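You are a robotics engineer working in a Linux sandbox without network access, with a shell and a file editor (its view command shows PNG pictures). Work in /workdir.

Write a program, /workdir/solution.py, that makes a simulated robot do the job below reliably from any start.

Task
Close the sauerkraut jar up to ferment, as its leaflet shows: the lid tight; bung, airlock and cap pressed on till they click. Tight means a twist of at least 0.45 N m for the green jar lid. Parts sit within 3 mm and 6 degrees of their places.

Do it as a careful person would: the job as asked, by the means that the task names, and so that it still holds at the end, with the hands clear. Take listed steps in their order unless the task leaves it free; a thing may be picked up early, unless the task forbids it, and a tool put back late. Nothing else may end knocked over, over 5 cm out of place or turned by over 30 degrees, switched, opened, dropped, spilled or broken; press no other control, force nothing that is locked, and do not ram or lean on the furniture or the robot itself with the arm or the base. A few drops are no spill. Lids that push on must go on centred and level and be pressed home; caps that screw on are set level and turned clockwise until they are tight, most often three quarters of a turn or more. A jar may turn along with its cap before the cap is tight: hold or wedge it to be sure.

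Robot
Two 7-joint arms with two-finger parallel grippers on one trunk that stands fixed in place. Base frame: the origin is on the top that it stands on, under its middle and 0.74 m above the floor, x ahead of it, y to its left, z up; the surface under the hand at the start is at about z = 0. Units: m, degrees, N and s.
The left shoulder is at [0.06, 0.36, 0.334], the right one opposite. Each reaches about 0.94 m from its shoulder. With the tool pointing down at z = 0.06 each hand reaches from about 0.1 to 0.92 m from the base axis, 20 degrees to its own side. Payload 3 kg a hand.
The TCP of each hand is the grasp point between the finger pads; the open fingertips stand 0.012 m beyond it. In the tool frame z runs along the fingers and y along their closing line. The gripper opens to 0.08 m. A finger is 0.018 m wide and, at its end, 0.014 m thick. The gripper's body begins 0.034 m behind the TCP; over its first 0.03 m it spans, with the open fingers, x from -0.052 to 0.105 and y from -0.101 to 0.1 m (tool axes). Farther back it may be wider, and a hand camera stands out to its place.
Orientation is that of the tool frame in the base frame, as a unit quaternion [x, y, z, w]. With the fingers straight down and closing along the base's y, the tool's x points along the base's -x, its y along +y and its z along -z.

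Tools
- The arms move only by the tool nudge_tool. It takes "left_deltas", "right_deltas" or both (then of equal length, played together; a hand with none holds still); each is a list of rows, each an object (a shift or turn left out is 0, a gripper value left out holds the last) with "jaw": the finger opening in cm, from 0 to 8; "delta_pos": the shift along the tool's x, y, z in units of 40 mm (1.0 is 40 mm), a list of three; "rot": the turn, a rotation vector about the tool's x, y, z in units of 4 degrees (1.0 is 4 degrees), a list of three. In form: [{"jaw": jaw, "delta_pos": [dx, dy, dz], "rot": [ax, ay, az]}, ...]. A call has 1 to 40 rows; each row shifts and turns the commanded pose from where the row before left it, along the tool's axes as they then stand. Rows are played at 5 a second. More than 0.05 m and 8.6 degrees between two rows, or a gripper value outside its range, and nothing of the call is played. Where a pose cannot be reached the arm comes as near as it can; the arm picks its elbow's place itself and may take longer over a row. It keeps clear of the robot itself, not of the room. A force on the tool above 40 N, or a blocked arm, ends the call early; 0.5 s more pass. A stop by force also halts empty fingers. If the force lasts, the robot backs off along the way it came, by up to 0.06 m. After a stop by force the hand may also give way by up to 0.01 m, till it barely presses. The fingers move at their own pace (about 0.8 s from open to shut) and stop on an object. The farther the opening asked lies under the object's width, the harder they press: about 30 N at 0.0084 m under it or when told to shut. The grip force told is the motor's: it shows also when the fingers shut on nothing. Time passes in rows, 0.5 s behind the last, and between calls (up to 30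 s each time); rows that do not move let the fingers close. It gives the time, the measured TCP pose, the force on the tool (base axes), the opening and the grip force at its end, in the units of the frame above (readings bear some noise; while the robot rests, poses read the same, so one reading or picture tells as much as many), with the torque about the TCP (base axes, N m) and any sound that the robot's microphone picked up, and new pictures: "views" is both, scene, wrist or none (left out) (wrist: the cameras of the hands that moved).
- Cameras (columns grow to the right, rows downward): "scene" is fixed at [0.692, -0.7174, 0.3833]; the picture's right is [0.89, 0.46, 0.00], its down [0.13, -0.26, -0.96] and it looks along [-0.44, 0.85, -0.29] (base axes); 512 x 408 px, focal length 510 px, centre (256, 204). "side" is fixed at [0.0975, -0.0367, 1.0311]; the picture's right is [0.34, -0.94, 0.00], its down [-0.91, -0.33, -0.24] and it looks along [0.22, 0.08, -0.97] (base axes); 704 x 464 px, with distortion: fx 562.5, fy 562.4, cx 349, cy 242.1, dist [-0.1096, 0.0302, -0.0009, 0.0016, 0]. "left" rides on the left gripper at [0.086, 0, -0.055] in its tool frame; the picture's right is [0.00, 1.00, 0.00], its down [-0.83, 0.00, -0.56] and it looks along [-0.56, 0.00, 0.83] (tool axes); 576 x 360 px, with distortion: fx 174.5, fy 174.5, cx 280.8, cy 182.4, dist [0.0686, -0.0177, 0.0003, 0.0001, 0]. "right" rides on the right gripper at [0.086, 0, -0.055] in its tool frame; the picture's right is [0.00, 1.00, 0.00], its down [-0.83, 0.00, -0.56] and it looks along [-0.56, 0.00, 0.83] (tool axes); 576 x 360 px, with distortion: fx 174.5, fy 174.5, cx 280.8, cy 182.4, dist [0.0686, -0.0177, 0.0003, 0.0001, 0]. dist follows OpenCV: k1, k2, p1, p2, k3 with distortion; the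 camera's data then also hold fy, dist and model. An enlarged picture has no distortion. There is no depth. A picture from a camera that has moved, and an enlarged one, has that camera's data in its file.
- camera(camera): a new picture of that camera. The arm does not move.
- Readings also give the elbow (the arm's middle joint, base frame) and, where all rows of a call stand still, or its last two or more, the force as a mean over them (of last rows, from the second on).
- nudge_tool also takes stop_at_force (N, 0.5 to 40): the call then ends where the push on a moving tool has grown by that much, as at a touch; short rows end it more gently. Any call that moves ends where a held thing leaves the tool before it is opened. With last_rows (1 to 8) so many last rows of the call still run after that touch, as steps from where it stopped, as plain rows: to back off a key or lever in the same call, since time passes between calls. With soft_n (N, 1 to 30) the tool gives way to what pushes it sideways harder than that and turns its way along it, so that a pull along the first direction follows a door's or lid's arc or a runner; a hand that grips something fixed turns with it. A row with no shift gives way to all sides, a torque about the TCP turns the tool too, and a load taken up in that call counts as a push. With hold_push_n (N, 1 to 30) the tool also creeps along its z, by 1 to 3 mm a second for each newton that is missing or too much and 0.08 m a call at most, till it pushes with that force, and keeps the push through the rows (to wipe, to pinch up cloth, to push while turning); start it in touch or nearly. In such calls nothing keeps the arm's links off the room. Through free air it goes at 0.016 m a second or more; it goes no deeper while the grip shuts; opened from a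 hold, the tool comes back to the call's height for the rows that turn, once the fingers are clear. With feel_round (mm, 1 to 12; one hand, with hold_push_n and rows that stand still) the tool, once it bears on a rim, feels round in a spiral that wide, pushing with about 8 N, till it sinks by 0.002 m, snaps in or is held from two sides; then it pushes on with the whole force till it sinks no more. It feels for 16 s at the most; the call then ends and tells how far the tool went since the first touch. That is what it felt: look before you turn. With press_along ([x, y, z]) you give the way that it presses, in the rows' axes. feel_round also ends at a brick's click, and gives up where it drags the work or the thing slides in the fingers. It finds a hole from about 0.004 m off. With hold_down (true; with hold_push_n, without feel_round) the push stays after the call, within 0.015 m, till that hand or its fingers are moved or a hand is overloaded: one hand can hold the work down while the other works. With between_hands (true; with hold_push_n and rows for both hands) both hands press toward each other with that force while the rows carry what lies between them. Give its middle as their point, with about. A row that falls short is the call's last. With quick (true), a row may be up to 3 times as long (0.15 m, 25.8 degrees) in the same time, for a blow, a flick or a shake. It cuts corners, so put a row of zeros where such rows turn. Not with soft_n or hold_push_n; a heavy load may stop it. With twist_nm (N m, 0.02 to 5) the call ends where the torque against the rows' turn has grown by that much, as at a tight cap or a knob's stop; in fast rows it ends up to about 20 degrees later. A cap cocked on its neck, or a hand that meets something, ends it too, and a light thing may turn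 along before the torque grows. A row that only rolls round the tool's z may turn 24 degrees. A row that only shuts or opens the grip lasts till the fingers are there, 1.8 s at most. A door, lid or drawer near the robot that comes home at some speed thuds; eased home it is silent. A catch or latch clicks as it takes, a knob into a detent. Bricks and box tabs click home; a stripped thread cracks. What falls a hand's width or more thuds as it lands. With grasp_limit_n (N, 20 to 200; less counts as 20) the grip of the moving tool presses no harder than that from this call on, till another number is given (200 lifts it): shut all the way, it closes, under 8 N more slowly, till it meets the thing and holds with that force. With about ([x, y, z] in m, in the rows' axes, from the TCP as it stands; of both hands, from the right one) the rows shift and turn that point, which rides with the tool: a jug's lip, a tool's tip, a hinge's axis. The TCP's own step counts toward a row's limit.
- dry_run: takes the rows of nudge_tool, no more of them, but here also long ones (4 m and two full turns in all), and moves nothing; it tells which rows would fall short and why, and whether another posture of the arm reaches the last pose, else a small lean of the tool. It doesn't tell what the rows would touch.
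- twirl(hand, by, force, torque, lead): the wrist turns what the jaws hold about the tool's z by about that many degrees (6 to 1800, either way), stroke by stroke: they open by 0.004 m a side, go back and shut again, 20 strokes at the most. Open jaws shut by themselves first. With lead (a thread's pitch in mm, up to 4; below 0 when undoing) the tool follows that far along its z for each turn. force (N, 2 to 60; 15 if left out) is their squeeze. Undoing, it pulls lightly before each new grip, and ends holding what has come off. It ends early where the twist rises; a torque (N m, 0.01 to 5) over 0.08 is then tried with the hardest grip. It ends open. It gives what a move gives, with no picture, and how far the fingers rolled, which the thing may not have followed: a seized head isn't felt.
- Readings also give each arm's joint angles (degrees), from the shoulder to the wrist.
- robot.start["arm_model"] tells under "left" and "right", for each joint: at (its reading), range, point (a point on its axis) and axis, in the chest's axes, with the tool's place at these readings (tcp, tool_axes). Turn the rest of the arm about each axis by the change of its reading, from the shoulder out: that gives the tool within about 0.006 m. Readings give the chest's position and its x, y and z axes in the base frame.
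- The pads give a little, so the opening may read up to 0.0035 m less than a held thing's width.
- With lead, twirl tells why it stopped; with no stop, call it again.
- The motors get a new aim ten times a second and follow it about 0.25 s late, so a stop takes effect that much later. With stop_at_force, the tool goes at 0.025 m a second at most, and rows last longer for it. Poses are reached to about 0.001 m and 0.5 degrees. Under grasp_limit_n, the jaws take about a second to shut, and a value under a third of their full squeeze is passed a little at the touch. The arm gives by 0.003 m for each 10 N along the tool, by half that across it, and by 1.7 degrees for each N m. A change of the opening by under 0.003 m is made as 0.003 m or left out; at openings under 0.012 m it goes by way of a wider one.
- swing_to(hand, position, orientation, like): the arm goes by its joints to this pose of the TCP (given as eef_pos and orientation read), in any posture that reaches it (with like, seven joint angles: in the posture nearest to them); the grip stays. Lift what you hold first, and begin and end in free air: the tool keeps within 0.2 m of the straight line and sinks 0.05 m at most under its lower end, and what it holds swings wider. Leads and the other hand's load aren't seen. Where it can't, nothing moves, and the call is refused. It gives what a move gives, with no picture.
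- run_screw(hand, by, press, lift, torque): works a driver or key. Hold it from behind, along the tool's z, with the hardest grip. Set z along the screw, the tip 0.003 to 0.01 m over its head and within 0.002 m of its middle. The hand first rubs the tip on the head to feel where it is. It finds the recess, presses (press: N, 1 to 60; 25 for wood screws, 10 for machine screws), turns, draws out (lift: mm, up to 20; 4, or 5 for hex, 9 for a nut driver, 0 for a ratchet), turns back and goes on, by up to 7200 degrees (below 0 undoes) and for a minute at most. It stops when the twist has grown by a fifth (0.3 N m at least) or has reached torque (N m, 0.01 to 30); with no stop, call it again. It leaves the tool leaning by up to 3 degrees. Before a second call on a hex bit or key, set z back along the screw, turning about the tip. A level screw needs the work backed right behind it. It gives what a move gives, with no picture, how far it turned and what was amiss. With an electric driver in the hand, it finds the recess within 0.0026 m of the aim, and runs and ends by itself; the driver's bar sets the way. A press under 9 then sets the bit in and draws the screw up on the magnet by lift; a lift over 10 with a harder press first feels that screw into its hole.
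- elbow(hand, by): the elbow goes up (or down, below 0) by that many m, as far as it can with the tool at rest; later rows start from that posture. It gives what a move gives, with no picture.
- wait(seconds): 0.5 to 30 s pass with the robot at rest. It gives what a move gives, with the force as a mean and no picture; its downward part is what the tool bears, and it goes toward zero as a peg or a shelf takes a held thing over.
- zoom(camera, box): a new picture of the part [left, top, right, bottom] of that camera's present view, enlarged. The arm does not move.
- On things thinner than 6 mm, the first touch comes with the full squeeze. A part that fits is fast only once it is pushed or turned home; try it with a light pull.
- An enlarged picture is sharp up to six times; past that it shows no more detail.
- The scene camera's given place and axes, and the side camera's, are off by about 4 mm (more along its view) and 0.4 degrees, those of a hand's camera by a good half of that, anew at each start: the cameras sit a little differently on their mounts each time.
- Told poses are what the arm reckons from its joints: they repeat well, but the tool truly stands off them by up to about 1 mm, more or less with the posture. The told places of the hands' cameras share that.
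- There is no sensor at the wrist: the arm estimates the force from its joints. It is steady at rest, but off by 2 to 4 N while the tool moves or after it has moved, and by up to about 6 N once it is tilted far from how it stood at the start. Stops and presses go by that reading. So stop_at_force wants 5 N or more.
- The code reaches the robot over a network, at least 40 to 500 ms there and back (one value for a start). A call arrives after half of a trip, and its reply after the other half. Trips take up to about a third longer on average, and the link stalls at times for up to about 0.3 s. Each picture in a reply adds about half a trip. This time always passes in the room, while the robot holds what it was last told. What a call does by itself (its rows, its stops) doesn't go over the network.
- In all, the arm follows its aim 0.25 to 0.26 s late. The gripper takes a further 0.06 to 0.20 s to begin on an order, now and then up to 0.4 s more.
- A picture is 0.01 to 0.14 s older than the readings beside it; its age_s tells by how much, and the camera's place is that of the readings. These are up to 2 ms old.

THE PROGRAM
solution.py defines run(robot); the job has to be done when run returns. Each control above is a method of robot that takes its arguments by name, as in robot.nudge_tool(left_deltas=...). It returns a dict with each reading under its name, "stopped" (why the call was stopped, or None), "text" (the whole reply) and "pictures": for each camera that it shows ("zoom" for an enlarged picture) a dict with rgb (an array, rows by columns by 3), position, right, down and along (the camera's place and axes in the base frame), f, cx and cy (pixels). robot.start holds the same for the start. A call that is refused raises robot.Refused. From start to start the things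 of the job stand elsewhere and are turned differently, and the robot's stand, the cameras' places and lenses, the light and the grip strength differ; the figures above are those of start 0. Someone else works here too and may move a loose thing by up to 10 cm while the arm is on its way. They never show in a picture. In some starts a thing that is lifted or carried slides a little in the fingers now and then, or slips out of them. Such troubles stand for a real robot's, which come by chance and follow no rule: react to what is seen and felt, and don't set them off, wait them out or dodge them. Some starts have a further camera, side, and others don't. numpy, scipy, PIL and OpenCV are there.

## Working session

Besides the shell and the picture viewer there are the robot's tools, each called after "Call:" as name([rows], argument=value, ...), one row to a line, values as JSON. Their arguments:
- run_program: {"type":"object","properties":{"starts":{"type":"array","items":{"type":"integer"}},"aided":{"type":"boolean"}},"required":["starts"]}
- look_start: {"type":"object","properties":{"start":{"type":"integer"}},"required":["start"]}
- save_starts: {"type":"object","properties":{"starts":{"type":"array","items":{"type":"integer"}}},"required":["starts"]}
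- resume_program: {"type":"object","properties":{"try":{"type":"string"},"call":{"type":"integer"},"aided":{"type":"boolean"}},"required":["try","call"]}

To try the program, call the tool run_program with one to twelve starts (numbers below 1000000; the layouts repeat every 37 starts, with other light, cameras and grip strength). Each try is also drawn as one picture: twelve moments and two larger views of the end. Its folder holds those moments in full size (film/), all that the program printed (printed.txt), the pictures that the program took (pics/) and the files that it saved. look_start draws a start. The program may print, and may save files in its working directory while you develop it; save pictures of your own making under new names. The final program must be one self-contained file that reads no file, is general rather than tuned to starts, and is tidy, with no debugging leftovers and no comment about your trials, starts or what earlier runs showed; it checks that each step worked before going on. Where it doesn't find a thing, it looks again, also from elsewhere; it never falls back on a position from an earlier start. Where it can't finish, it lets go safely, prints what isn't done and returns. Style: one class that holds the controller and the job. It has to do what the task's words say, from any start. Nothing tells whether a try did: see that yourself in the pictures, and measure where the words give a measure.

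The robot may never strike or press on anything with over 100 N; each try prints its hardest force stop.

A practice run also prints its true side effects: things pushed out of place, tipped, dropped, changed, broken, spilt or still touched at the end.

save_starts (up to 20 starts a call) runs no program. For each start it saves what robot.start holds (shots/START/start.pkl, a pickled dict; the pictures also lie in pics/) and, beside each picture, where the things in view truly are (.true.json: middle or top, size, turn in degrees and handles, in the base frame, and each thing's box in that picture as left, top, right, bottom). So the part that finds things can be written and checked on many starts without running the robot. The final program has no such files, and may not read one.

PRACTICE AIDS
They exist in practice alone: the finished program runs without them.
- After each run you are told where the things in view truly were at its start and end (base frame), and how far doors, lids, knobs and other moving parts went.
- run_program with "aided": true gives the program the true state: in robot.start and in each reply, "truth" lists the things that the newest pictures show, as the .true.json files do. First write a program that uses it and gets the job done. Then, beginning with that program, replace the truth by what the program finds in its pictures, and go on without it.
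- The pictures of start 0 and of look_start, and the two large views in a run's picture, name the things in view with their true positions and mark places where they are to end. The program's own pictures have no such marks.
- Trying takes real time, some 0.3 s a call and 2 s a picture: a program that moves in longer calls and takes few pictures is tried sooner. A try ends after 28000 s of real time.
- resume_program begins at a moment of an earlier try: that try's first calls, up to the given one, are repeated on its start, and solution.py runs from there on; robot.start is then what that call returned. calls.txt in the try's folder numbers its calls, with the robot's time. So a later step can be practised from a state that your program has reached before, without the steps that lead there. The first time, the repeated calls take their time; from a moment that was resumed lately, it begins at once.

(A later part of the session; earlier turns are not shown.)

```bash
cd /workdir; cat src/f_find.py; sed -n 1,174p src/c_shapes.py
```

```text
    def view(self, hand, shot):
        rgb = np.float32(shot['rgb'])
        view = SimpleNamespace(hand=hand, eye=self.eye(hand), focal=shot['f'], rgb=rgb,
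                               centre=np.array([shot['cx'], shot['cy']]), field=edge_field(rgb),
                               free=np.ones(rgb.shape[:2], np.float32))
        view.paper = np.zeros_like(view.free)
        if 'leaflet' in self.poses:
            view.paper = silhouette(view, SHAPES['leaflet'], self.poses['leaflet'])
        view.free[:3] = view.free[-3:] = view.free[:, :3] = view.free[:, -3:] = 0
        for box in BLINDS:
            corners = np.transpose(grid(*box)) / 1000 + self.opening(hand) / 2 * Y
            for side in (1, -1):
                pixels = project(view, carry(self.tool(hand), corners * [1, side, 1]))[0]
                cv2.fillConvexPoly(view.free, cv2.convexHull(np.int32(pixels)), 0)
        return view

    def edges(self, view, name, pose):
        """The points and tangents of a thing's edges that would show at that pose."""
        shape, eye = SHAPES[name], view.eye[:3, 3]
        if shape.table is None:
            points, tangents = wire_edges(np.stack([shape.face, np.roll(shape.face, 1, 0)], 1), 40)
        else:
            points, tangents = round_edges(shape, local(pose, eye))
        points, tangents = carry(pose, points), tangents @ pose[:3, :3].T
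        steps = np.arange(0.004, 0.16, 0.004)
        sights = points[:, None] + steps[:, None] * unit(eye - points)[:, None]
        seen = sample(view.free, project(view, points)[0][None])[0] > 0.99
        for other, place in self.placed().items():
            if other != name and seen.any() and SHAPES[other].table is not None:
                seen[seen] = distance(SHAPES[other], local(place, sights[seen])).min(1) > -0.0005
        return points[seen], tangents[seen]

    def placed(self):
        """The poses of all things, the one in the hand included."""
        if not self.load:
            return self.poses
        return {**self.poses, self.load.name: self.tool(self.load.hand) @ self.load.pose}

    # ----- Finding things -----

    def likely_places(self, view, name, middle, radius, level):
        """Upright poses around a point at which the picture shows a thing's colour and size."""
        shape = SHAPES[name]
        x, y, yaw = grid(*[np.arange(-radius, radius, shape.spacing)] * 2, shape.yaws)
        near = np.hypot(x, y) < radius
        poses = shift(np.c_[x + middle[0], y + middle[1], 0 * x + level][near]) @ turn(Z, yaw[near])
        like, scores = likeness(view, self.wood[view.hand], shape.colour), 0
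        corner = np.array(like.shape[::-1]) - 1
        for points, sign in ((shape.within, 1), (shape.around, -1)):
            pixels = np.clip(project(view, carry(poses, points))[0], 0, corner)
            values = np.where(view.free > 0, like, -0.6)[tuple(pixels.astype(int).T[::-1])]
            scores = scores + sign * values.mean(0) / 2
        middles = middle_of(name, poses)
        probes = middles * [1, 1, 0] + Z * (level + BOARD * (0.5 if 'board' in name else 1.2))
        for other, place in self.poses.items():
            if other != name and not {name, other} <= set(self.stack):
                scores[distance(SHAPES[other], local(place, probes)) < -0.002] = -1
        for _ in range(4):
            best = scores.argmax()
            if scores[best] < 0.25:
                break
            yield poses[best]
            scores[np.linalg.norm(middles - middles[best], axis=1) < shape.reach] = -1

    def resting_poses(self, name, middle, level, spacing=15):
        """The ways in which a thing can lie on that level."""
        shape = SHAPES[name]
        return [shift([*middle[:2], level + height]) @ turn(Z, heading) @ turn(Y, tilt)
                @ shift(-shape.middle) for tilt, height in shape.rests
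                for heading in np.arange(0, 360, spacing / max(np.sin(np.radians(tilt)), 0.01))]

    def best_matches(self, view, name, guesses, like, area):
        """The first few and the most telling of the guesses, each shifted to where it fits best."""
        shape, matches = SHAPES[name], []
        lines = view.field / (np.linalg.norm(view.field, axis=-1, keepdims=True) + 1)
        clues = shrink(np.dstack([like, lines * view.free[..., None]]))
        for guess in guesses:
            pixels, _, _, doubled = edge_normals(view, *self.edges(view, name, guess))
            marks = np.dstack([silhouette(view, shape, guess) / area, np.zeros_like(lines)])
            marks[pixels[:, 1].astype(int), pixels[:, 0].astype(int), 1:] = doubled / 130
            score, move = slide(view, clues, shrink(marks), middle_of(name, guess),
                                0.015 + shape.reach / 10)
            matches.append((score, move @ guess))
        ranked = sorted(matches[3:], key=lambda match: -match[0])
        return [pose for _, pose in matches[:3] + ranked[:6]]

    def best_fit(self, view, name, guesses, slack):
        """The pose that explains the picture best, with how well its edges and its colour show.

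        slack is in mm and degrees, along the base's axes, or the tool's for a thing in the hand."""
        shape, slack = SHAPES[name], np.array(slack) / [1000, 1000, 1000, 1, 1, 1]
        like = likeness(view, self.wood[view.hand], shape.colour)
        held = bool(self.load) and self.load.name == name
        axes = self.tool(view.hand)[:3, :3] if held else np.eye(3)
        area = max(silhouette(view, shape, guesses[0]).sum(), 50)
        if not held:
            guesses = [guesses[0]] + self.best_matches(view, name, guesses, like, area)
        widest, fits = int(np.clip(np.sqrt(area) / 12, 5, 14)), []
        for start in guesses:
            pose, support = fit_edges(view, lambda pose: self.edges(view, name, pose), start,
                                      shape.middle, slack, (widest, widest // 2 + 1, 3), axes)
            mask = silhouette(view, shape, pose) * view.free
            cover = (like * mask).sum()
            strayed = (30 * np.linalg.norm(middle_of(name, pose) - middle_of(name, guesses[0]))
                       + 0.015 * angle_between(pose[:3, 2], guesses[0][:3, 2]))
            merit = cover / area + (support - 0.4).sum() / 100 - held * strayed
            fits.append((merit, support.mean(), cover / max(mask.sum(), 50), pose))
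        _, support, fill, pose = max(fits, key=lambda fit: fit[0])
        return pose, support, fill

    def look_at(self, hand, name, guesses, slack, enough=0.6):
        """A thing's pose from an enlarged picture of it; None if it is not near these guesses.

        enough is the share of its edges that has to show; with None, its colour counts too."""
        view = self.picture(hand, middle_of(name, guesses[0]), SHAPES[name].reach + 0.012)
        pose, support, fill = self.best_fit(view, name, guesses, slack)
        return pose if support > (enough or 0.72 - fill / 5) else None

    def calibrate(self, hand):
        """Finds where the camera truly sits by its view of the fingers."""
        tool, (points, tangents) = self.tool(hand), pad_edges(self.opening(hand))
        view = self.picture(hand, tool[:3, 3], 0.058)
        pose, support = max(
            (fit_edges(view, lambda pose: (carry(pose, points), tangents @ pose[:3, :3].T), guess,
                       np.zeros(3), [0.02] * 3 + [0.01] * 3, (14, 7, 3))
             for guess in tool @ shift(np.transpose(grid(*[[-0.003, 0, 0.003]] * 3)))),
            key=lambda fit: fit[1].mean())
        if support.mean() < 0.65:
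            raise self.Trouble(f'the {hand} camera does not show the fingers')
        self.camera[hand] = shift(-local(tool, pose[:3, 3])) @ self.camera[hand]

    def overview(self, hand, spot):
        """A wide picture from high over a spot."""
        self.stand_back(hand, spot, 0.5, (80,), (-20, 0, 20), (20,))
        if hand not in self.wood:
            self.calibrate(hand)
        view = self.picture(hand, spot + 0.06 * X, 0.36)
        if hand not in self.wood:
            table = np.transpose(grid(np.arange(0.14, 0.5, 0.01), np.arange(-0.5, 0.6, 0.01), [0]))
            pixels = project(view, table)[0][None]
            seen = sample(view.free, pixels) > 0.99
            self.wood[hand] = np.median(sample(view.rgb, pixels)[seen], 0)
        return view

    def search_areas(self, name, spot):
        """Where a thing may be in a wide picture of a spot: middles, radii and levels."""
        if name == 'stand':
            return [(pose[:3, 3], 0.075, BOARD) for other, pose in self.poses.items()
                    if other == 'small board']
        if name in self.stack:
            return [(spot, 0.3, self.poses[name][2, 3])]
        areas = [(spot, 0.42 if name == 'leaflet' else 0.3, 0)]
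        if 'lid' in self.stack:
            areas.append((self.poses['lid'][:3, 3], 0.05, self.poses['lid'][2, 3] + 0.022))
        return areas

    def search(self, view, name, spot):
        """Tries the likely places of a thing in a wide picture; gives its pose or None."""
        loose = name in STEPS and name not in self.stack
        slack = (8, 8, 5, 10, 10, 10) if loose else (20, 20, 1, 0.2, 0.2, 5)
        enough = 0.6 if name in self.stack else None
        for middle, radius, level in self.search_areas(name, spot):
            for place in self.likely_places(view, name, middle, radius, level):
                lying = loose and self.resting_poses(name, place[:3, 3], level + BOARD / 2)
                pose = self.look_at(view.hand, name, lying or [place], slack, enough)
                if pose is not None and not (loose and self.in_jar(name, pose)):
                    return pose
        return None

    def in_jar(self, name, pose):
        """Whether a pose lies inside the jar, whose glass can look like a clear part."""
        jar = self.poses.get('jar')
        return jar is not None and distance(SHAPES['jar'], local(jar, middle_of(name, pose))) < 0

    def survey(self):
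        """Looks from one lookout after another till every thing is found."""
        for hand, *spot in LOOKOUTS:
            spot = np.array([*spot, 0])
            try:
                view = self.overview(hand, spot)
            except self.Trouble:
                continue
            for name in SHAPES:
                if name not in self.poses:
                    pose = self.search(view, name, spot)
                    if pose is not None:
                        self.poses[name] = pose
            if len(self.poses) == len(SHAPES) and len(self.wood) == 2:
                break
        missing = [name for name in ('leaflet', 'jar', *STEPS) if name not in self.poses]
        if missing:
            raise self.Trouble('not found: ' + ', '.join(missing))
        self.stack, self.unseen_height = ['jar'], 0

    def find_again(self, name):
        """Looks for a thing that is not where it was, first from over its last place."""
        last = self.poses[name][:3, 3] * [1, 1, 0]
        spots = sorted((np.array([*spot, 0]) for _, *spot in LOOKOUTS),
                       key=lambda spot: np.linalg.norm(spot - last))
        for spot in [last] + spots:
            hand = self.load.hand if self.load else self.nearest_hands(spot)[0]
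            try:
                pose = self.search(self.overview(hand, spot), name, spot)
            except self.Trouble:
                continue
            if pose is not None:
                return self.note(name, pose)
        raise self.Trouble(f'the {name} is nowhere to be seen')

    def note(self, name, pose):
        """Takes a thing's new pose; the jar and all that is on it shift together."""
        if name in self.stack:
            move = shift(middle_of(name, pose) - middle_of(name, self.poses[name]))
            self.poses.update({other: move @ self.poses[other] for other in self.stack})
        self.poses[name] = pose

    def nearest_hands(self, point):
        return sorted(HANDS, key=lambda hand: np.linalg.norm(point - SHOULDER[hand]))

    def inspect(self, name):
        """Takes a close, slanting look at a loose part, along its axis if it lies."""
        span = 0.17 + SHAPES[name].radius
        for _ in range(3):
            pose = self.poses[name]
            middle = middle_of(name, pose)
            headings = np.arange(0, 360, 20)
            if abs(pose[2, 2]) < 0.7:
                headings = np.degrees(np.arctan2(pose[1, 2], pose[0, 2])) + np.add.outer(
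                    [0, 180], [-40, -20, 0, 20, 40]).ravel()
            hand = self.nearest_hands(middle)[0]
            self.stand_back(hand, middle, span, (50, 62), headings, skip=(name,))
            guesses = [pose] + self.resting_poses(name, middle, underside(name, pose))
            pose = self.look_at(hand, name, guesses, (6, 6, 6, 12, 12, 12), None)
            if pose is not None:
                return self.note(name, pose)
            self.shunned[hand].append(self.joints(hand))
            self.find_again(name)
        raise self.Trouble(f'the {name} cannot be made out')

# The things. A colour is told against the table's wood, as logarithms of the brightness and of
# red and blue over green.
CELL, RIM = 0.00025, 0.012
WOOD, DARK_WOOD = (0, 0, 0), (-0.43, 0.04, 0.15)
PAPER, GLARE = (0.32, -0.17, 0.31), (0.8, -0.2, 0.38)
TONES = np.array([[1 / 3, 1 / 3, 1 / 3], [1, -1, 0], [0, -1, 1]])
BOARD = 0.009


def ring(radii, height, count=16):
    """Points on level circles, the circles along the last but one axis."""
    radii, height = np.broadcast_arrays(np.atleast_1d(radii), height)
    return carry(turn(Z, np.arange(count) * 360 / count), np.c_[radii, 0 * radii, height])


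def turned(colour, profile, coloured=None, bulk=0.5):
    """A solid of revolution from its (radius, height) profile, and that of its coloured part.

    bulk tells at what share of its height it seems to have its middle."""
    profile, coloured = np.array(profile) / 1000, np.array(coloured or profile) / 1000
    (bore, _), (radius, height) = profile.min(0), profile.max(0)
    mask = np.zeros((int((height + 2 * RIM) / CELL), int((radius + RIM) / CELL)), np.uint8)
    cv2.fillPoly(mask, [np.int32((profile + [0, RIM]) / CELL * 16)], 1, shift=4)
    outside, inside = (cv2.distanceTransform(part, cv2.DIST_L2, 5) for part in (1 - mask, mask))
    hull = ConvexHull(np.vstack([profile, profile * [-1, 1]]) - [0, height * bulk])
    rests = [(np.degrees(np.arctan2(abs(across), -along)), -offset)
             for (across, along, offset), ends in zip(hull.equations, hull.points[hull.simplices])
             if across > -1e-6 and np.linalg.norm(ends[0] - ends[1]) > 0.009]
    rests.sort(key=lambda rest: (1 < rest[0] < 179, rest[0]))
    if radius > height:
        rests.append((np.degrees(np.arcsin(BOARD / radius)), height / 2))
    reach, level = np.hypot(radius, height / 2), height * 0.6
    return SimpleNamespace(
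        colour=colour, profile=profile, coloured=coloured, radius=radius, height=height,
        reach=reach, middle=Z * height * bulk, table=(outside - inside) * CELL, rests=rests,
        spacing=max((radius - bore) / 5, 0.003), yaws=[0],
        within=ring(bore + (radius - bore) * np.array([0.35, 0.7]), level).reshape(-1, 3),
        around=ring(reach + np.array([0.004, 0.01]), level).reshape(-1, 3))


def block(colour, face, planes, yaws):
    """A convex body: the corners of the face that shows, and its planes (normal, offset)."""
    face, planes = np.array(face) / 1000, np.array(planes, float)
    middle = face.mean(0)
    outline = np.linspace(face, np.roll(face, 1, 0), 6, endpoint=False).reshape(-1, 3) - middle
    return SimpleNamespace(
        colour=colour, face=face, reach=np.linalg.norm(face[0] - middle), middle=middle, table=None,
        normals=unit(planes[:, :3]), offsets=planes[:, 3] / 1000, spacing=0.012, yaws=yaws,
        within=middle + 0.86 * outline, around=middle + 1.14 * outline)


def board(half):
    face = [(half, half, 9), (-half, half, 9), (-half, -half, 9), (half, -half, 9)]
    planes = [(*normal, half) for normal in (X, -X, Y, -Y)] + [(*Z, 9)]
    return block(DARK_WOOD, face, planes, np.arange(0, 90, 6))


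def distance(shape, points):
    """How far points, given in a shape's frame, lie outside it."""
    if shape.table is None:
        return (points @ shape.normals.T - shape.offsets).max(-1)
    rows, columns = (points[..., 2] + RIM) / CELL, np.hypot(points[..., 0], points[..., 1]) / CELL
    row = np.clip(rows, 0, shape.table.shape[0] - 1)
    column = np.minimum(columns, shape.table.shape[1] - 1)
    near = shape.table[(row + 0.5).astype(int), (column + 0.5).astype(int)]
    return near + np.hypot(rows - row, columns - column) * CELL


SHAPES = {
    'leaflet': block(PAPER, [(-96.5, -210, 3), (-96.5, 210, 3), (55, 210, 265), (55, -210, 265)],
                     [(-262, 0, 151.5, 85), (*X, 97), (*Y, 210), (*-Y, 210), (*Z, 265)],
                     np.arange(-60, 61, 5)),
    'jar': turned((0.05, -0.18, -0.03), [
        (0, 0), (54, 0), (54, 89.4), (46, 98.6), (46, 118), (42, 118), (42, 98.6), (49.6, 89.4),
        (49.6, 79.5), (0, 79.5)], [(0, 56), (49.6, 56), (49.6, 79.5), (0, 79.5)]),
    'lid': turned((-0.3, -0.52, 0.08), [
        (47.5, 0), (50.4, 0), (50.4, 21.9), (23.6, 21.9), (23.6, 37), (8.8, 37), (8.8, 18),
        (47.5, 18)]),
    'seal': turned((-0.1, 0.43, -0.19), [
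        (37.4, 0), (41.6, 0), (41.6, 7), (45.9, 7), (45.9, 12), (37.4, 12)]),
    'guard': turned((0.52, -0.21, 0.33), [
        (0, 0), (39, 0), (39, 4), (6, 4), (6, 31), (3.5, 35), (0, 35)]),
    'weight': turned((0, -0.37, 0.5), [(6.9, 0), (34, 0), (34, 11), (13, 11), (13, 28), (6.9, 28)]),
    'cap': turned((-0.43, 0.7, 0.23), [(18.5, 0), (21, 0), (21, 13), (0, 13), (0, 10), (18.5, 10)]),
    'bell': turned((-0.1, -0.04, -0.72), [
        (8, 0), (10.5, 0), (10.5, 35), (0, 35), (0, 33), (8, 33)]),
    'bung': turned((-0.98, -0.15, 0.32), [
        (4.9, 0), (7.2, 0), (8.6, 2.7), (8.6, 13), (12.9, 13), (12.9, 25), (6, 25), (4.9, 23)]),
    'body': turned((0.22, -0.25, 0.4), [
        (0, 0), (3, 0), (4.3, 3), (4.3, 20), (11, 20), (18, 24.8), (18, 75), (15.5, 75), (15.5, 26),
        (0, 26)], bulk=0.65),
    'large board': board(125),
    'small board': board(80),
    'stand': turned(WOOD, [(4.8, 0), (20, 0), (20, 24), (4.8, 24)]),
}


def middle_of(name, pose):
    return carry(pose, SHAPES[name].middle[None])[..., 0, :]


def top_of(name, pose):
    """The middle of a round thing's upper end."""
    return pose[:3, 3] + pose[:3, 2] * SHAPES[name].height


def underside(name, pose):
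    """The height of a round thing's lowest point."""
    return carry(pose, ring(*SHAPES[name].profile.T))[..., 2].min()


def fitting(host, seat, loose, holds, grip, press_jaws=None):
    """How a part goes on, in mm.

    seat: the height of its foot over its host's foot when it is home.
    loose: how much higher it stands when the hand has set it on.
    holds: where it can be pinched, as (way off the axis, width, lowest level, highest level).
    grip: the most that the fingers may press it with, in N.
    press_jaws: for a push fit, the opening with which both fingertips stand on its top."""
    return SimpleNamespace(
        host=host, seat=seat / 1000, loose=loose / 1000, holds=np.array(holds) / 1000, grip=grip,
        press_jaws=press_jaws and press_jaws / 1000)


STEPS = {
    'guard': fitting('jar', 80, 0, [(0, 12, 6, 33)], FULL_GRIP),
    'weight': fitting('guard', 4, 0, [(0, 26, 12, 28), (0, 68, 0, 11)], FULL_GRIP),
    'seal': fitting('jar', 111, 5, [(41.6, 8.5, 4, 12), (-41.6, 8.5, 4, 12)], FULL_GRIP, 72),
    'lid': fitting('jar', 105, 7.5, [(0, 47.2, 22, 37)], FULL_GRIP),
    'bung': fitting('lid', 24, 10, [(0, 25.8, 13, 25), (0, 17.2, 2, 13)], LIGHT_GRIP, 4),
    'body': fitting('bung', 5, 8.5, [(0, 36, 26, 75)], LIGHT_GRIP, 20),
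    'bell': fitting('body', 30, 19, [(0, 21, 0, 35)], LIGHT_GRIP),
    'cap': fitting('body', 66, 1.5, [(0, 42, 0, 13)], LIGHT_GRIP, 12),
}
SPINS = turn(Z, np.arange(0, 360, 15))
BLIND = 0.35  # With the tool's x raised more than this, its camera does not see a seat below.
DROP = 0.015  # How far over the table a part that is laid down is lined up.
KNOB = 0.0325  # Height of the TCP over the lid's foot when the fingers hold its knob.
PITCH, THREAD = 0.005, 540  # The lid's thread: lead for each turn, and degrees to its end.
TIGHT = 0.45  # The twist, in N m, at which the lid is tight.
# Spots over which a hand takes its wide pictures, till all things are found.
LOOKOUTS = [('right', 0.38, -0.15), ('left', 0.34, 0.28), ('right', 0.3, 0.05),
            ('right', 0.3, -0.42), ('left', 0.3, 0.52), ('right', 0.55, -0.38),
            ('left', 0.55, 0.45), ('left', 0.45, 0), ('left', 0.14, 0.22), ('right', 0.14, -0.22)]


def grips_at(name, off_axis, width, low, high):
    """Tool poses, in a part's frame, at which the pads cover enough of a hold; tilts; costs."""
    shape = SHAPES[name]
    level, side, tilt = grid(np.arange(low - 0.008, high + 0.008, max((high - low) / 14, 0.001)),
                             np.arange(-2, 3) * 0.003, np.arange(-165, 181, 15))
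    grips = shift(np.c_[side, off_axis + 0 * side, level]) @ POINTING_DOWN @ turn(Y, tilt)
    line = carry(np.linalg.inv(grips), np.linspace([0, off_axis, low], [0, off_axis, high], 100))
    covered = (np.abs(line[..., ::2] - [0, 0.0035]) < 0.0085).all(-1).mean(1) * (high - low)
    spheres = hand_spheres(width + 0.002)
    gaps = distance(shape, carry(shift(Z * -0.001) @ grips, spheres[:, :3])) - spheres[:, 3]
    good = (gaps.min(1) > 0) & (covered > 0.007)
    costs = (0.006 / (np.maximum(covered, 0.007) - 0.004) + 80 * np.abs(side)
             + 4 * (tilt % 90 > 0) + 1.5 * (tilt > 20))
    return grips[good], tilt[good], costs[good]


def grips_on(name):
    """The width and the grips of each hold.

    A long part can also be taken by its ends, off its axis so that a pad bears on an open rim."""
    for hold in STEPS[name].holds:
        yield hold[1], *grips_at(name, *hold)
    shape, tilts = SHAPES[name], np.array([-90, 90])
    if shape.height > 1.5 * shape.radius:
        grips = shift(Z * shape.height / 2) @ turn(X, tilts) @ shift([-0.004, 0, -0.008])
        yield shape.height, grips, tilts, np.full(2, 8)
```

View /workdir/runs/095_start169/film.png

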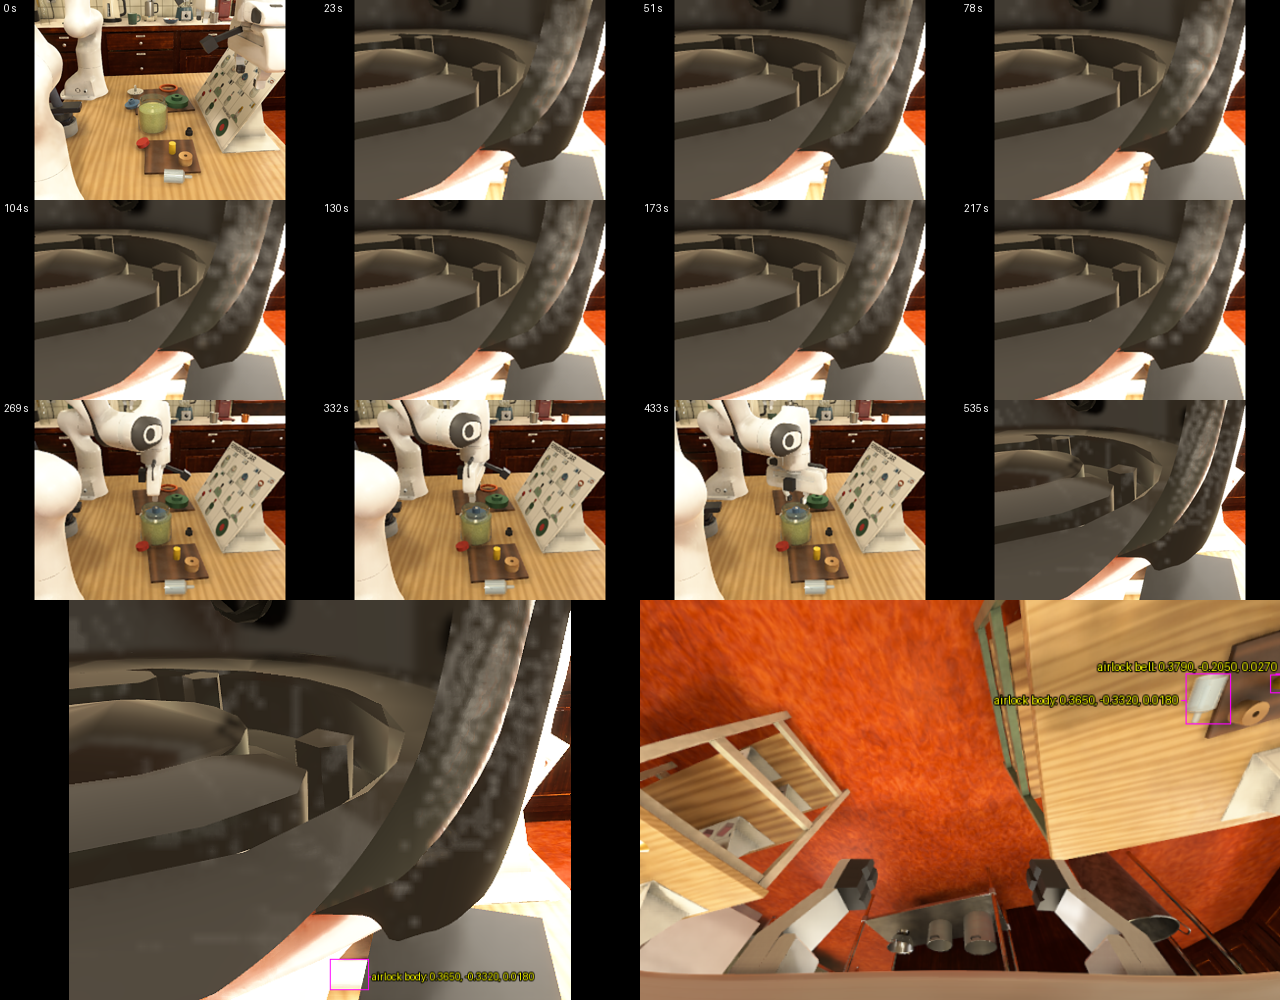

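```bash
cd /workdir && d=runs/095_start169; ls $d/pics | grep png | tr '\n' ' '; echo; awk '{printf "%s:%s:%s ", $1,$2,substr($4,1,2)}' $d/calls.txt | cut -c1-3600; cat mont.py
```

```text
000_left.png 000_right.png 000_scene.png 000_side.png 006_zoom.png 007_zoom.png 008_zoom.png 009_zoom.png 010_zoom.png 011_zoom.png 012_zoom.png 013_zoom.png 015_zoom.png 016_zoom.png 017_zoom.png 018_zoom.png 019_zoom.png 020_zoom.png 021_zoom.png 023_zoom.png 024_zoom.png 025_zoom.png 032_zoom.png 033_zoom.png 035_zoom.png 036_zoom.png 037_zoom.png 038_zoom.png 039_zoom.png 046_zoom.png 050_zoom.png 061_zoom.png 062_zoom.png 073_zoom.png 074_zoom.png 079_zoom.png 084_zoom.png 165_zoom.png 166_zoom.png 170_zoom.png 171_zoom.png 175_zoom.png 176_zoom.png 186_zoom.png 187_zoom.png 195_zoom.png 199_zoom.png 208_zoom.png 209_zoom.png 219_zoom.png 220_zoom.png 233_zoom.png 234_zoom.png 247_zoom.png 248_zoom.png 261_zoom.png 262_zoom.png 275_zoom.png 276_zoom.png 289_zoom.png 290_zoom.png 293_zoom.png 294_zoom.png 297_zoom.png 301_zoom.png 310_zoom.png 311_zoom.png 321_zoom.png 322_zoom.png 326_zoom.png 331_zoom.png 339_zoom.png 340_zoom.png 350_zoom.png 351_zoom.png 355_zoom.png 358_zoom.png 367_zoom.png 368_zoom.png 377_zoom.png 383_zoom.png 384_zoom.png 388_zoom.png 391_zoom.png 392_zoom.png 395_zoom.png 396_zoom.png 399_zoom.png 404_zoom.png 412_zoom.png 413_zoom.png 423_zoom.png 427_zoom.png 428_zoom.png 432_zoom.png 436_zoom.png 437_zoom.png 
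1:1.9:sw 2:4.0:sw 3:5.6:sw 4:6.8:wa 5:6.9:zo 6:7.3:zo 7:7.9:zo 8:8.2:zo 9:8.5:zo 10:9.6:zo 11:10.3:zo 12:10.9:zo 13:11.6:zo 14:12.3:zo 15:13.1:zo 16:14.0:zo 17:14.9:zo 18:15.7:zo 19:16.7:zo 20:17.6:zo 21:18.1:zo 22:18.4:zo 23:20.6:sw 24:22.9:sw 25:24.8:sw 26:26.5:sw 27:27.6:wa 28:27.8:zo 29:28.1:zo 30:28.4:zo 31:29.6:zo 32:30.1:zo 33:30.8:zo 34:31.9:zo 35:34.1:sw 36:36.1:sw 37:38.1:sw 38:39.3:wa 39:39.4:zo 40:43.3:sw 41:44.4:wa 42:44.6:zo 43:46.0:nu 44:48.4:nu 45:50.9:nu 46:51.9:nu 47:53.5:nu 48:54.8:sw 49:56.4:sw 50:57.5:wa 51:57.6:zo 52:58.1:zo 53:60.3:nu 54:61.2:nu 55:66.4:nu 56:67.9:nu 57:69.4:nu 58:70.8:nu 59:73.1:sw 60:74.3:wa 61:74.4:zo 62:74.7:zo 63:76.7:sw 64:78.4:sw 65:79.5:wa 66:79.6:zo 67:85.6:sw 68:87.7:sw 69:88.8:wa 70:89.0:zo 71:90.3:nu 72:92.9:nu 73:95.3:nu 74:96.4:nu 75:98.1:nu 76:99.7:sw 77:101.1:sw 78:102.5:sw 79:104.0:sw 80:105.4:sw 81:106.8:sw 82:108.2:sw 83:109.6:sw 84:111.0:sw 85:112.4:sw 86:113.8:sw 87:115.2:sw 88:116.5:sw 89:117.9:sw 90:119.3:sw 91:120.7:sw 92:122.1:sw 93:123.5:sw 94:124.9:sw 95:126.3:sw 96:127.7:sw 97:129.1:sw 98:130.5:sw 99:131.9:sw 100:133.3:sw 101:134.7:sw 102:136.1:sw 103:137.5:sw 104:138.9:sw 105:140.3:sw 106:141.7:sw 107:143.1:sw 108:144.5:sw 109:145.9:sw 110:147.3:sw 111:148.7:sw 112:150.1:sw 113:151.5:sw 114:152.9:sw 115:154.3:sw 116:155.7:sw 117:157.1:sw 118:158.5:sw 119:159.9:sw 120:161.3:sw 121:162.8:sw 122:164.1:sw 123:165.5:sw 124:166.9:sw 125:168.3:sw 126:169.8:sw 127:171.1:sw 128:172.5:sw 129:173.9:sw 130:175.3:sw 131:176.7:sw 132:178.1:sw 133:179.7:sw 134:181.1:sw 135:183.0:sw 136:184.1:wa 137:184.2:zo 138:184.8:zo 139:186.8:sw 140:188.6:sw 141:189.8:wa 142:189.9:zo 143:190.2:zo 144:193.0:sw 145:194.1:wa 146:194.2:zo 147:194.8:zo 148:196.5:nu 149:197.3:nu 150:202.2:nu 151:203.7:nu 152:205.1:nu 153:206.4:nu 154:207.2:nu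 155:208.3:wa 156:208.5:zo 157:208.8:zo 158:211.8:sw 159:214.1:sw 160:217.1:sw 161:219.3:sw 162:221.3:sw 163:222.4:wa 164:222.5:zo 165:228.7:sw 166:229.8:wa 167:229.9:zo 168:231.5:nu 169:234.0:nu 170:236.4:nu 171:237.7:nu 172:239.3:nu 173:240.2:sw 174:241.3:wa 175:241.5:zo 176:242.0:zo 177:244.2:nu 178:245.1:nu 179:249.9:nu 180:251.0:nu 181:252.4:nu 182:253.6:nu 183:254.5:nu 184:255.6:wa 185:255.7:zo 186:256.1:zo 187:258.3:nu 188:259.8:nu 189:262.4:nu 190:264.1:nu 191:265.2:nu 192:266.2:nu 193:267.3:nu 194:268.5:nu 195:269.8:nu 196:270.7:nu 197:271.8:wa 198:271.9:zo 199:272.3:zo 200:273.3:nu 201:274.5:nu 202:277.0:nu 203:278.7:nu 204:279.8:nu 205:280.8:nu 206:281.8:nu 207:283.1:nu 208:284.5:nu 209:285.4:nu 210:286.5:wa 211:286.6:zo 212:286.9:zo 213:288.0:nu 214:289.7:nu 215:292.4:nu 216:294.1:nu 217:295.3:nu 218:296.3:nu 219:297.4:nu 220:298.6:nu 221:299.9:nu 222:300.7:nu 223:301.8:wa 224:302.0:zo 225:302.3:zo 226:303.4:nu 227:304.8:nu 228:307.4:nu 229:309.1:nu 230:310.3:nu 231:311.3:nu 232:312.3:nu 233:313.5:nu 234:314.8:nu 235:315.6:nu 236:316.8:wa 237:316.9:zo 238:317.2:zo 239:318.3:nu 240:319.9:nu 241:322.6:nu 242:324.2:nu 243:325.4:nu 244:326.4:nu 245:327.5:nu 246:328.7:nu 247:330.1:nu 248:331.0:nu 249:332.1:wa 250:332.2:zo 251:332.6:zo 252:333.6:nu 253:334.8:wa 254:334.9:zo 255:335.2:zo 256:337.2:sw 257:338.4:wa 258:338.5:zo 259:345.0:sw 260:347.3:sw 261:348.5:wa 262:348.6:zo 263:350.0:nu 264:352.4:nu 265:354.9:nu 266:356.1:nu 267:357.7:nu 268:358.9:sw 269:360.1:wa 270:360.2:zo 271:360.8:zo 272:362.9:nu 273:363.8:nu 274:368.6:nu 275:370.1:nu 276:371.6:nu 277:373.0:nu 278:373.9:nu 279:375.0:wa 280:375.1:zo 281:375.5:zo 282:378.0:sw 283:380.2:sw 284:381.4:wa 285:381.5:zo 286:387.8:sw 287:389.6:sw 288:390.7:wa 289:390.8:zo 290:392.2:nu 291:394.7:nu 292:397.1:n
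import sys,cv2,numpy as np,os
def mont(files,out,cols=3,w=None,h=None,labels=None):
    ims=[]
    for i,f in enumerate(files):
        im=cv2.imread(f) if isinstance(f,str) else f
        if im is None: im=np.zeros((100,100,3),np.uint8)
        if w is None: h,w=im.shape[:2]
        s=min(w/im.shape[1],h/im.shape[0])
        im=cv2.resize(im,None,fx=s,fy=s,interpolation=cv2.INTER_AREA if s<1 else cv2.INTER_CUBIC)
        c=np.zeros((h,w,3),np.uint8); c[:min(h,im.shape[0]),:min(w,im.shape[1])]=im[:h,:w]
        lab=labels[i] if labels else (f[-30:] if isinstance(f,str) else '')
        cv2.putText(c,str(lab),(3,14),0,0.45,(0,0,0),3);cv2.putText(c,str(lab),(3,14),0,0.45,(255,255,255),1)
        ims.append(c)
    while len(ims)%cols: ims.append(np.zeros_like(ims[0]))
    cv2.imwrite(out,np.vstack([np.hstack(ims[i:i+cols]) for i in range(0,len(ims),cols)]))
if __name__=='__main__':
    out=sys.argv[1]; cols=int(sys.argv[2]); w=int(sys.argv[3]); h=int(sys.argv[4])
    mont(sys.argv[5:],out,cols,w,h)
```

```bash
cd /workdir && d=runs/095_start169/pics; python mont.py m.png 5 320 200 $d/{007,050,061,062,073,074,079,084,165,166,170,171,175,176,186,187,195,199,208,209,219,220,233,234,289,290,293,294,321,322}_zoom.png; cat $d/165_zoom.json | head -c 900
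```

```text
{"position": [0.3489, 0.0789, 0.2258], "right": [0.9529, -0.3032, 0.0036], "down": [-0.2525, -0.7868, 0.5632], "along": [-0.168, -0.5376, -0.8264], "f": 367.8, "cx": 282.8, "cy": 49.1, "age_s": 0.034}
```

View /workdir/m.png

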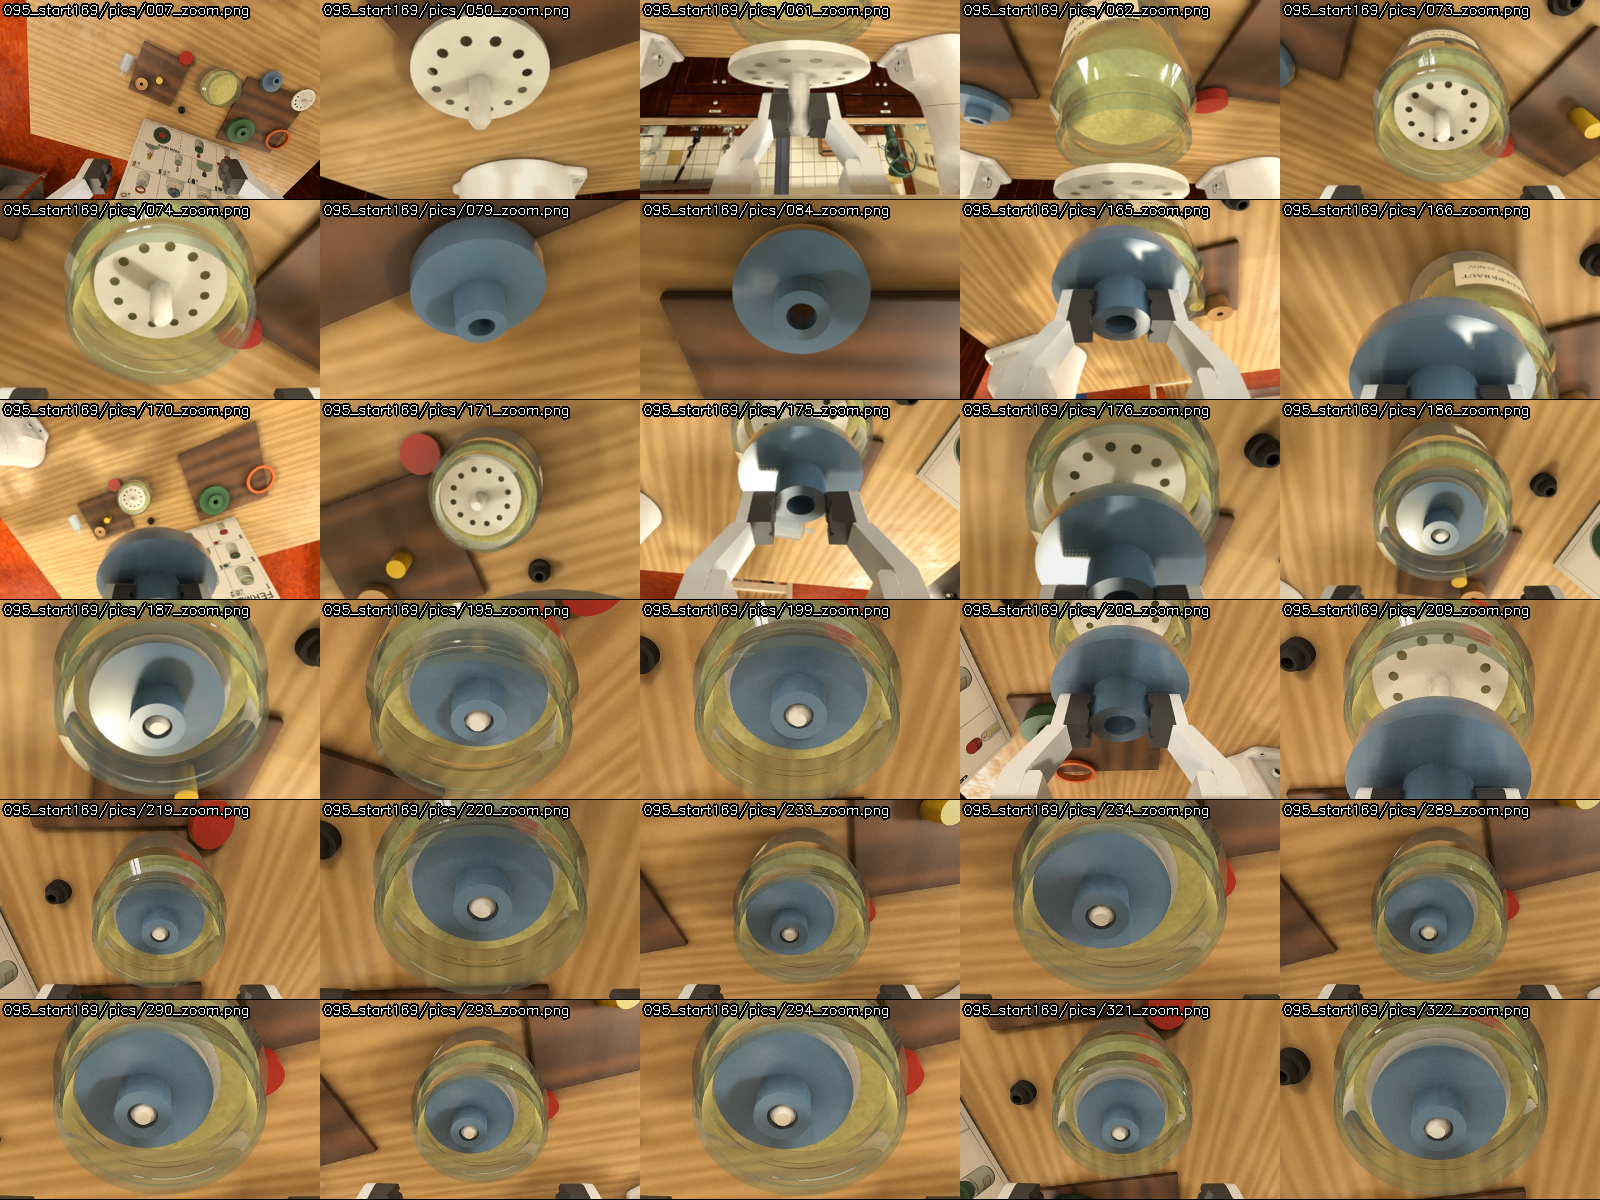

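```bash
cd /workdir && echo "--- jar moves"; for f in runs/0[6-9]*/log.txt; do awk -v f=$f '/=== add/{st=$NF} /MOVED jar/{print f, st, $0}' $f; done | cut -c1-170; echo "--- peeks"; grep -h PEEK runs/*/log.txt | cut -c1-100 | head -50; grep -l PEEK runs/*/log.txt | head -20 | tr '\n' ' '; echo "--- guard shifts after the weight"; for f in runs/07[5-9]*/log.txt runs/08[0-4]*/log.txt runs/09*/log.txt; do awk -v f=$f '/=== add/{st=$NF} /GUARD/&&st!="guard"&&st!="weight"{print f, st, $0, "<=", substr(last,1,60)} !/!!/{last=$0}' $f; done | cut -c6-170
```

```text
--- jar moves
runs/067_start1/log.txt guard [35 34] !! MOVED jar [0.284, 0.055, 0.059] 0 -> [0.219, 0.044, 0.059] 0
runs/067_start1/log.txt guard [36 38] !! MOVED jar [0.219, 0.044, 0.059] 0 -> [0.192, 0.04, 0.059] 0
runs/071_start17/log.txt guard [35 47] !! MOVED jar [0.326, 0.082, 0.059] 0 -> [0.386, 0.065, 0.059] 0
runs/071_start17/log.txt guard [36 52] !! MOVED jar [0.386, 0.065, 0.059] 0 -> [0.394, 0.062, 0.059] 0
runs/071_start18/log.txt lid [563 638] !! MOVED jar [0.233, 0.058, 0.059] 0 -> [0.236, 0.069, 0.059] 0
runs/071_start18/log.txt lid [571 645] !! MOVED jar [0.236, 0.069, 0.059] 0 -> [0.23, 0.071, 0.059] 0
runs/071_start18/log.txt lid [668 742] !! MOVED jar [0.231, 0.072, 0.059] 0 -> [0.223, 0.068, 0.065] 7
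runs/071_start18/log.txt lid [671 746] !! MOVED jar [0.223, 0.069, 0.064] 7 -> [0.225, 0.072, 0.059] 0
runs/072_start17/log.txt guard [35 49] !! MOVED jar [0.326, 0.082, 0.059] 0 -> [0.266, 0.084, 0.059] 0
runs/072_start17/log.txt guard [36 54] !! MOVED jar [0.266, 0.084, 0.059] 0 -> [0.236, 0.084, 0.059] 0
runs/075_start22/log.txt guard [50 71] !! MOVED jar [0.396, -0.013, 0.059] 0 -> [0.347, 0.018, 0.059] 0
runs/075_start22/log.txt guard [51 76] !! MOVED jar [0.347, 0.018, 0.059] 0 -> [0.336, 0.025, 0.059] 0
runs/088_start56/log.txt guard [36 39] !! MOVED jar [0.262, 0.002, 0.059] 0 -> [0.212, 0.037, 0.059] 0
--- peeks
[175 246] * PEEK v2 [ 1.5 -0.4] 0.88 0.98 [1. 0.]
[194 275] * PEEK v5 [ 2.  -0.1] 0.83 0.98 [2. 0.]
[213 305] * PEEK v8 [2.4 0.5] 0.97 0.97 [2. 1.]
[232 326] * PEEK v11 [2.3 0.6] 0.84 0.94 [2. 1.]
[267 364] * PEEK v14 [2.3 0.5] 0.92 0.98 [2. 1.]
[175 246] * PEEK v2 [ 1.5 -0.4] 0.84 0.98 [1. 0.]
[205 279] * PEEK v5 [ 1.5 -0.3] 0.86 0.98 [1. 0.]
[224 303] * PEEK v8 [ 2.  -0.1] 0.82 0.93 [2. 0.]
[254 336] * PEEK v11 [ 1.8 -0.3] 0.81 0.96 [2. 0.]
[280 365] * PEEK v14 [ 1.9 -0.2] 0.79 0.93 [2. 0.]
[311 398] * PEEK v17 [ 1.9 -0.2] 0.86 0.90 [ 2. -1.]
[399 490] * PEEK v22 [ 1.8 -0.3] 0.73 0.98 [ 1. -1.]
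[184 264] * PEEK v52 [-0.4 -0. ] 0.89 0.99 [-1.  0.]
[262 352] * PEEK v57 [0.1 0.1] 0.94 0.98 [0. 0.]
[182 268] * PEEK v50 [-0.1 -0.4] 0.81 0.98 [ 0. -1.]
[268 373] * PEEK v55 [ 0.  -0.4] 0.79 0.99 [0. 0.]
[160 289] * PEEK v48 [-0.8  0.6] 0.86 0.99 [-1.  0.]
[239 409] * PEEK v53 [0.1 0.6] 0.92 0.98 [0. 0.]
[170 215] * PEEK v49 [-0.6  0.2] 0.93 0.98 [0. 0.]
[262 320] * PEEK v71 [-1.2  1.3] 0.57 0.93 [-1.  8.]
[312 372] * PEEK v74 [ 0.7 -1.1] 0.58 0.97 [0. 8.]
[192 244] * PEEK v2 [-0.2 -0.4] 0.88 0.98 [0. 0.]
[212 273] * PEEK v5 [-0.3 -0.4] 0.85 0.87 [-1.  0.]
[234 303] * PEEK v8 [-0.5 -0.4] 0.78 0.98 [-1. -1.]
[254 330] * PEEK v11 [-0.3 -0.4] 0.85 0.90 [ 0. -1.]
[276 360] * PEEK v14 [-0.4 -0.3] 0.87 0.98 [ 0. -1.]
[298 384] * PEEK v17 [-0.3 -0.4] 0.92 0.87 [ 0. -1.]
[320 410] * PEEK v20 [-0.5 -0.4] 0.91 0.98 [ 0. -1.]
[342 435] * PEEK v23 [-0.4 -0.4] 0.93 0.91 [ 0. -1.]
[364 460] * PEEK v26 [-0.4 -0.4] 0.84 0.98 [-1. -1.]
[386 485] * PEEK v29 [-0.3 -0.4] 0.86 0.91 [-1. -1.]
[407 509] * PEEK v32 [-0.4 -0.4] 0.91 0.98 [-1. -1.]
[428 534] * PEEK v35 [-0.3 -0.4] 0.83 0.91 [-1. -1.]
[450 559] * PEEK v38 [-0.4 -0.4] 0.89 0.98 [0. 0.]
[474 586] * PEEK v41 [-0.3 -0.4] 0.87 0.85 [0. 0.]
[498 614] * PEEK v44 [-0.4 -1.6] 0.93 0.98 [ 0. -2.]
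[521 640] * PEEK v47 [-0.2 -1.7] 0.82 0.87 [ 0. -2.]
[543 666] * PEEK v50 [-0.4 -1.6] 0.91 0.98 [ 0. -2.]
[562 689] * PEEK v53 [-1.  -1.4] 0.82 0.93 [-1. -1.]
[581 712] * PEEK v56 [-1.  -1.4] 0.93 0.98 [-1. -2.]
[600 735] * PEEK v59 [-1.  -1.5] 0.83 0.89 [-1. -1.]
[619 759] * PEEK v62 [-1.1 -1.5] 0.94 0.98 [-1. -1.]
[175 233] * PEEK v48 [-0.3  0.3] 0.95 0.99 [0. 0.]
[222 288] * PEEK v53 [-0.1  0.2] 0.94 0.99 [0. 0.]
[149 186] * PEEK v45 [-0.1 -0.3] 0.86 0.95 [0. 0.]
[197 242] * PEEK v50 [ 0.3 -0.2] 0.91 0.92 [0. 0.]
[175 306] * PEEK v50 [-0.3  0.1] 0.85 0.99 [0. 0.]
[259 436] * PEEK v57 [-0.1  0.3] 0.87 0.99 [0. 0.]
[184 295] * PEEK v52 [-0.2 -0.4] 0.82 0.99 [0. 0.]
[255 392] * PEEK v59 [ 1.7 -2.2] 0.46 0.90 [ 4. -1.]
runs/054_start2/log.txt runs/055_start2/log.txt runs/056_start11/log.txt runs/056_start13/log.txt runs/056_start21/log.txt runs/056_start31/log.txt runs/062_start31/log.txt runs/063_start1/log.txt runs/063_start31/log.txt runs/063_start5/log.txt runs/063_start8/log.txt runs/067_start0/log.txt runs/067_start1/log.txt runs/067_start6/log.txt runs/067_start7/log.txt runs/067_start8/log.txt runs/067_start9/log.txt --- guard shifts after the weight
075_start13/log.txt lid [166 245] !! GUARD [ 2. -1.] <= [158 231] * grip lid 540 jar -73 rel 129
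075_start2/log.txt lid [217 313] !! GUARD [ 2. -1.] <= [207 296] * grip lid 236 jar 72 rel 7
075_start21/log.txt bung [275 535] !! GUARD [2. 0.] <= [265 518] * off seat bung True [ 0.5 11.   0.1]
079_start46/log.txt lid [200 291] !! GUARD [2. 0.] <= [190 272] * grip lid 236 jar 179 rel 236
079_start51/log.txt lid [161 258] !! GUARD [ 2. -1.] <= [160 258]    nudge_tool left {'stop_at_force': 6} stopped in
082_start110/log.txt lid [265 406] !! GUARD [ 1. -2.] <= [253 393] * run down True 0 [-0.5  2.5 10.1]
082_start110/log.txt lid [309 460] !! GUARD [-1. -2.] <= [297 447] * run down True 0 [-0.3  1.1 11.8]
083_start110/log.txt  [290 458] !! GUARD [ 0. -2.] <= 
093_start134/log.txt lid [234 410] !! GUARD [ 1. -2.] <= [233 410]    . twist_tight/twist_tight/lean_on l tcp [  1.4 
093_start26/log.txt lid [227 326] !! GUARD [ 2. -1.] <= [226 326]    . twist_tight/twist_tight/lean_on l tcp [  0.5 
094_start42/log.txt lid [279 377] !! GUARD [3. 0.] <= [278 377]    . grip_lid/grip_lid/glide l tcp [  0.4  -1.  13
094_start42/log.txt lid [328 430] !! GUARD [ 2. -2.] <= [327 430]    . twist_tight/twist_tight/lean_on l tcp [  1.1 
094_start42/log.txt lid [342 446] !! GUARD [ 0. -2.] <= [341 446]    . leave_lid/ease_off/lean_on l tcp [  0.7  -0.3
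```

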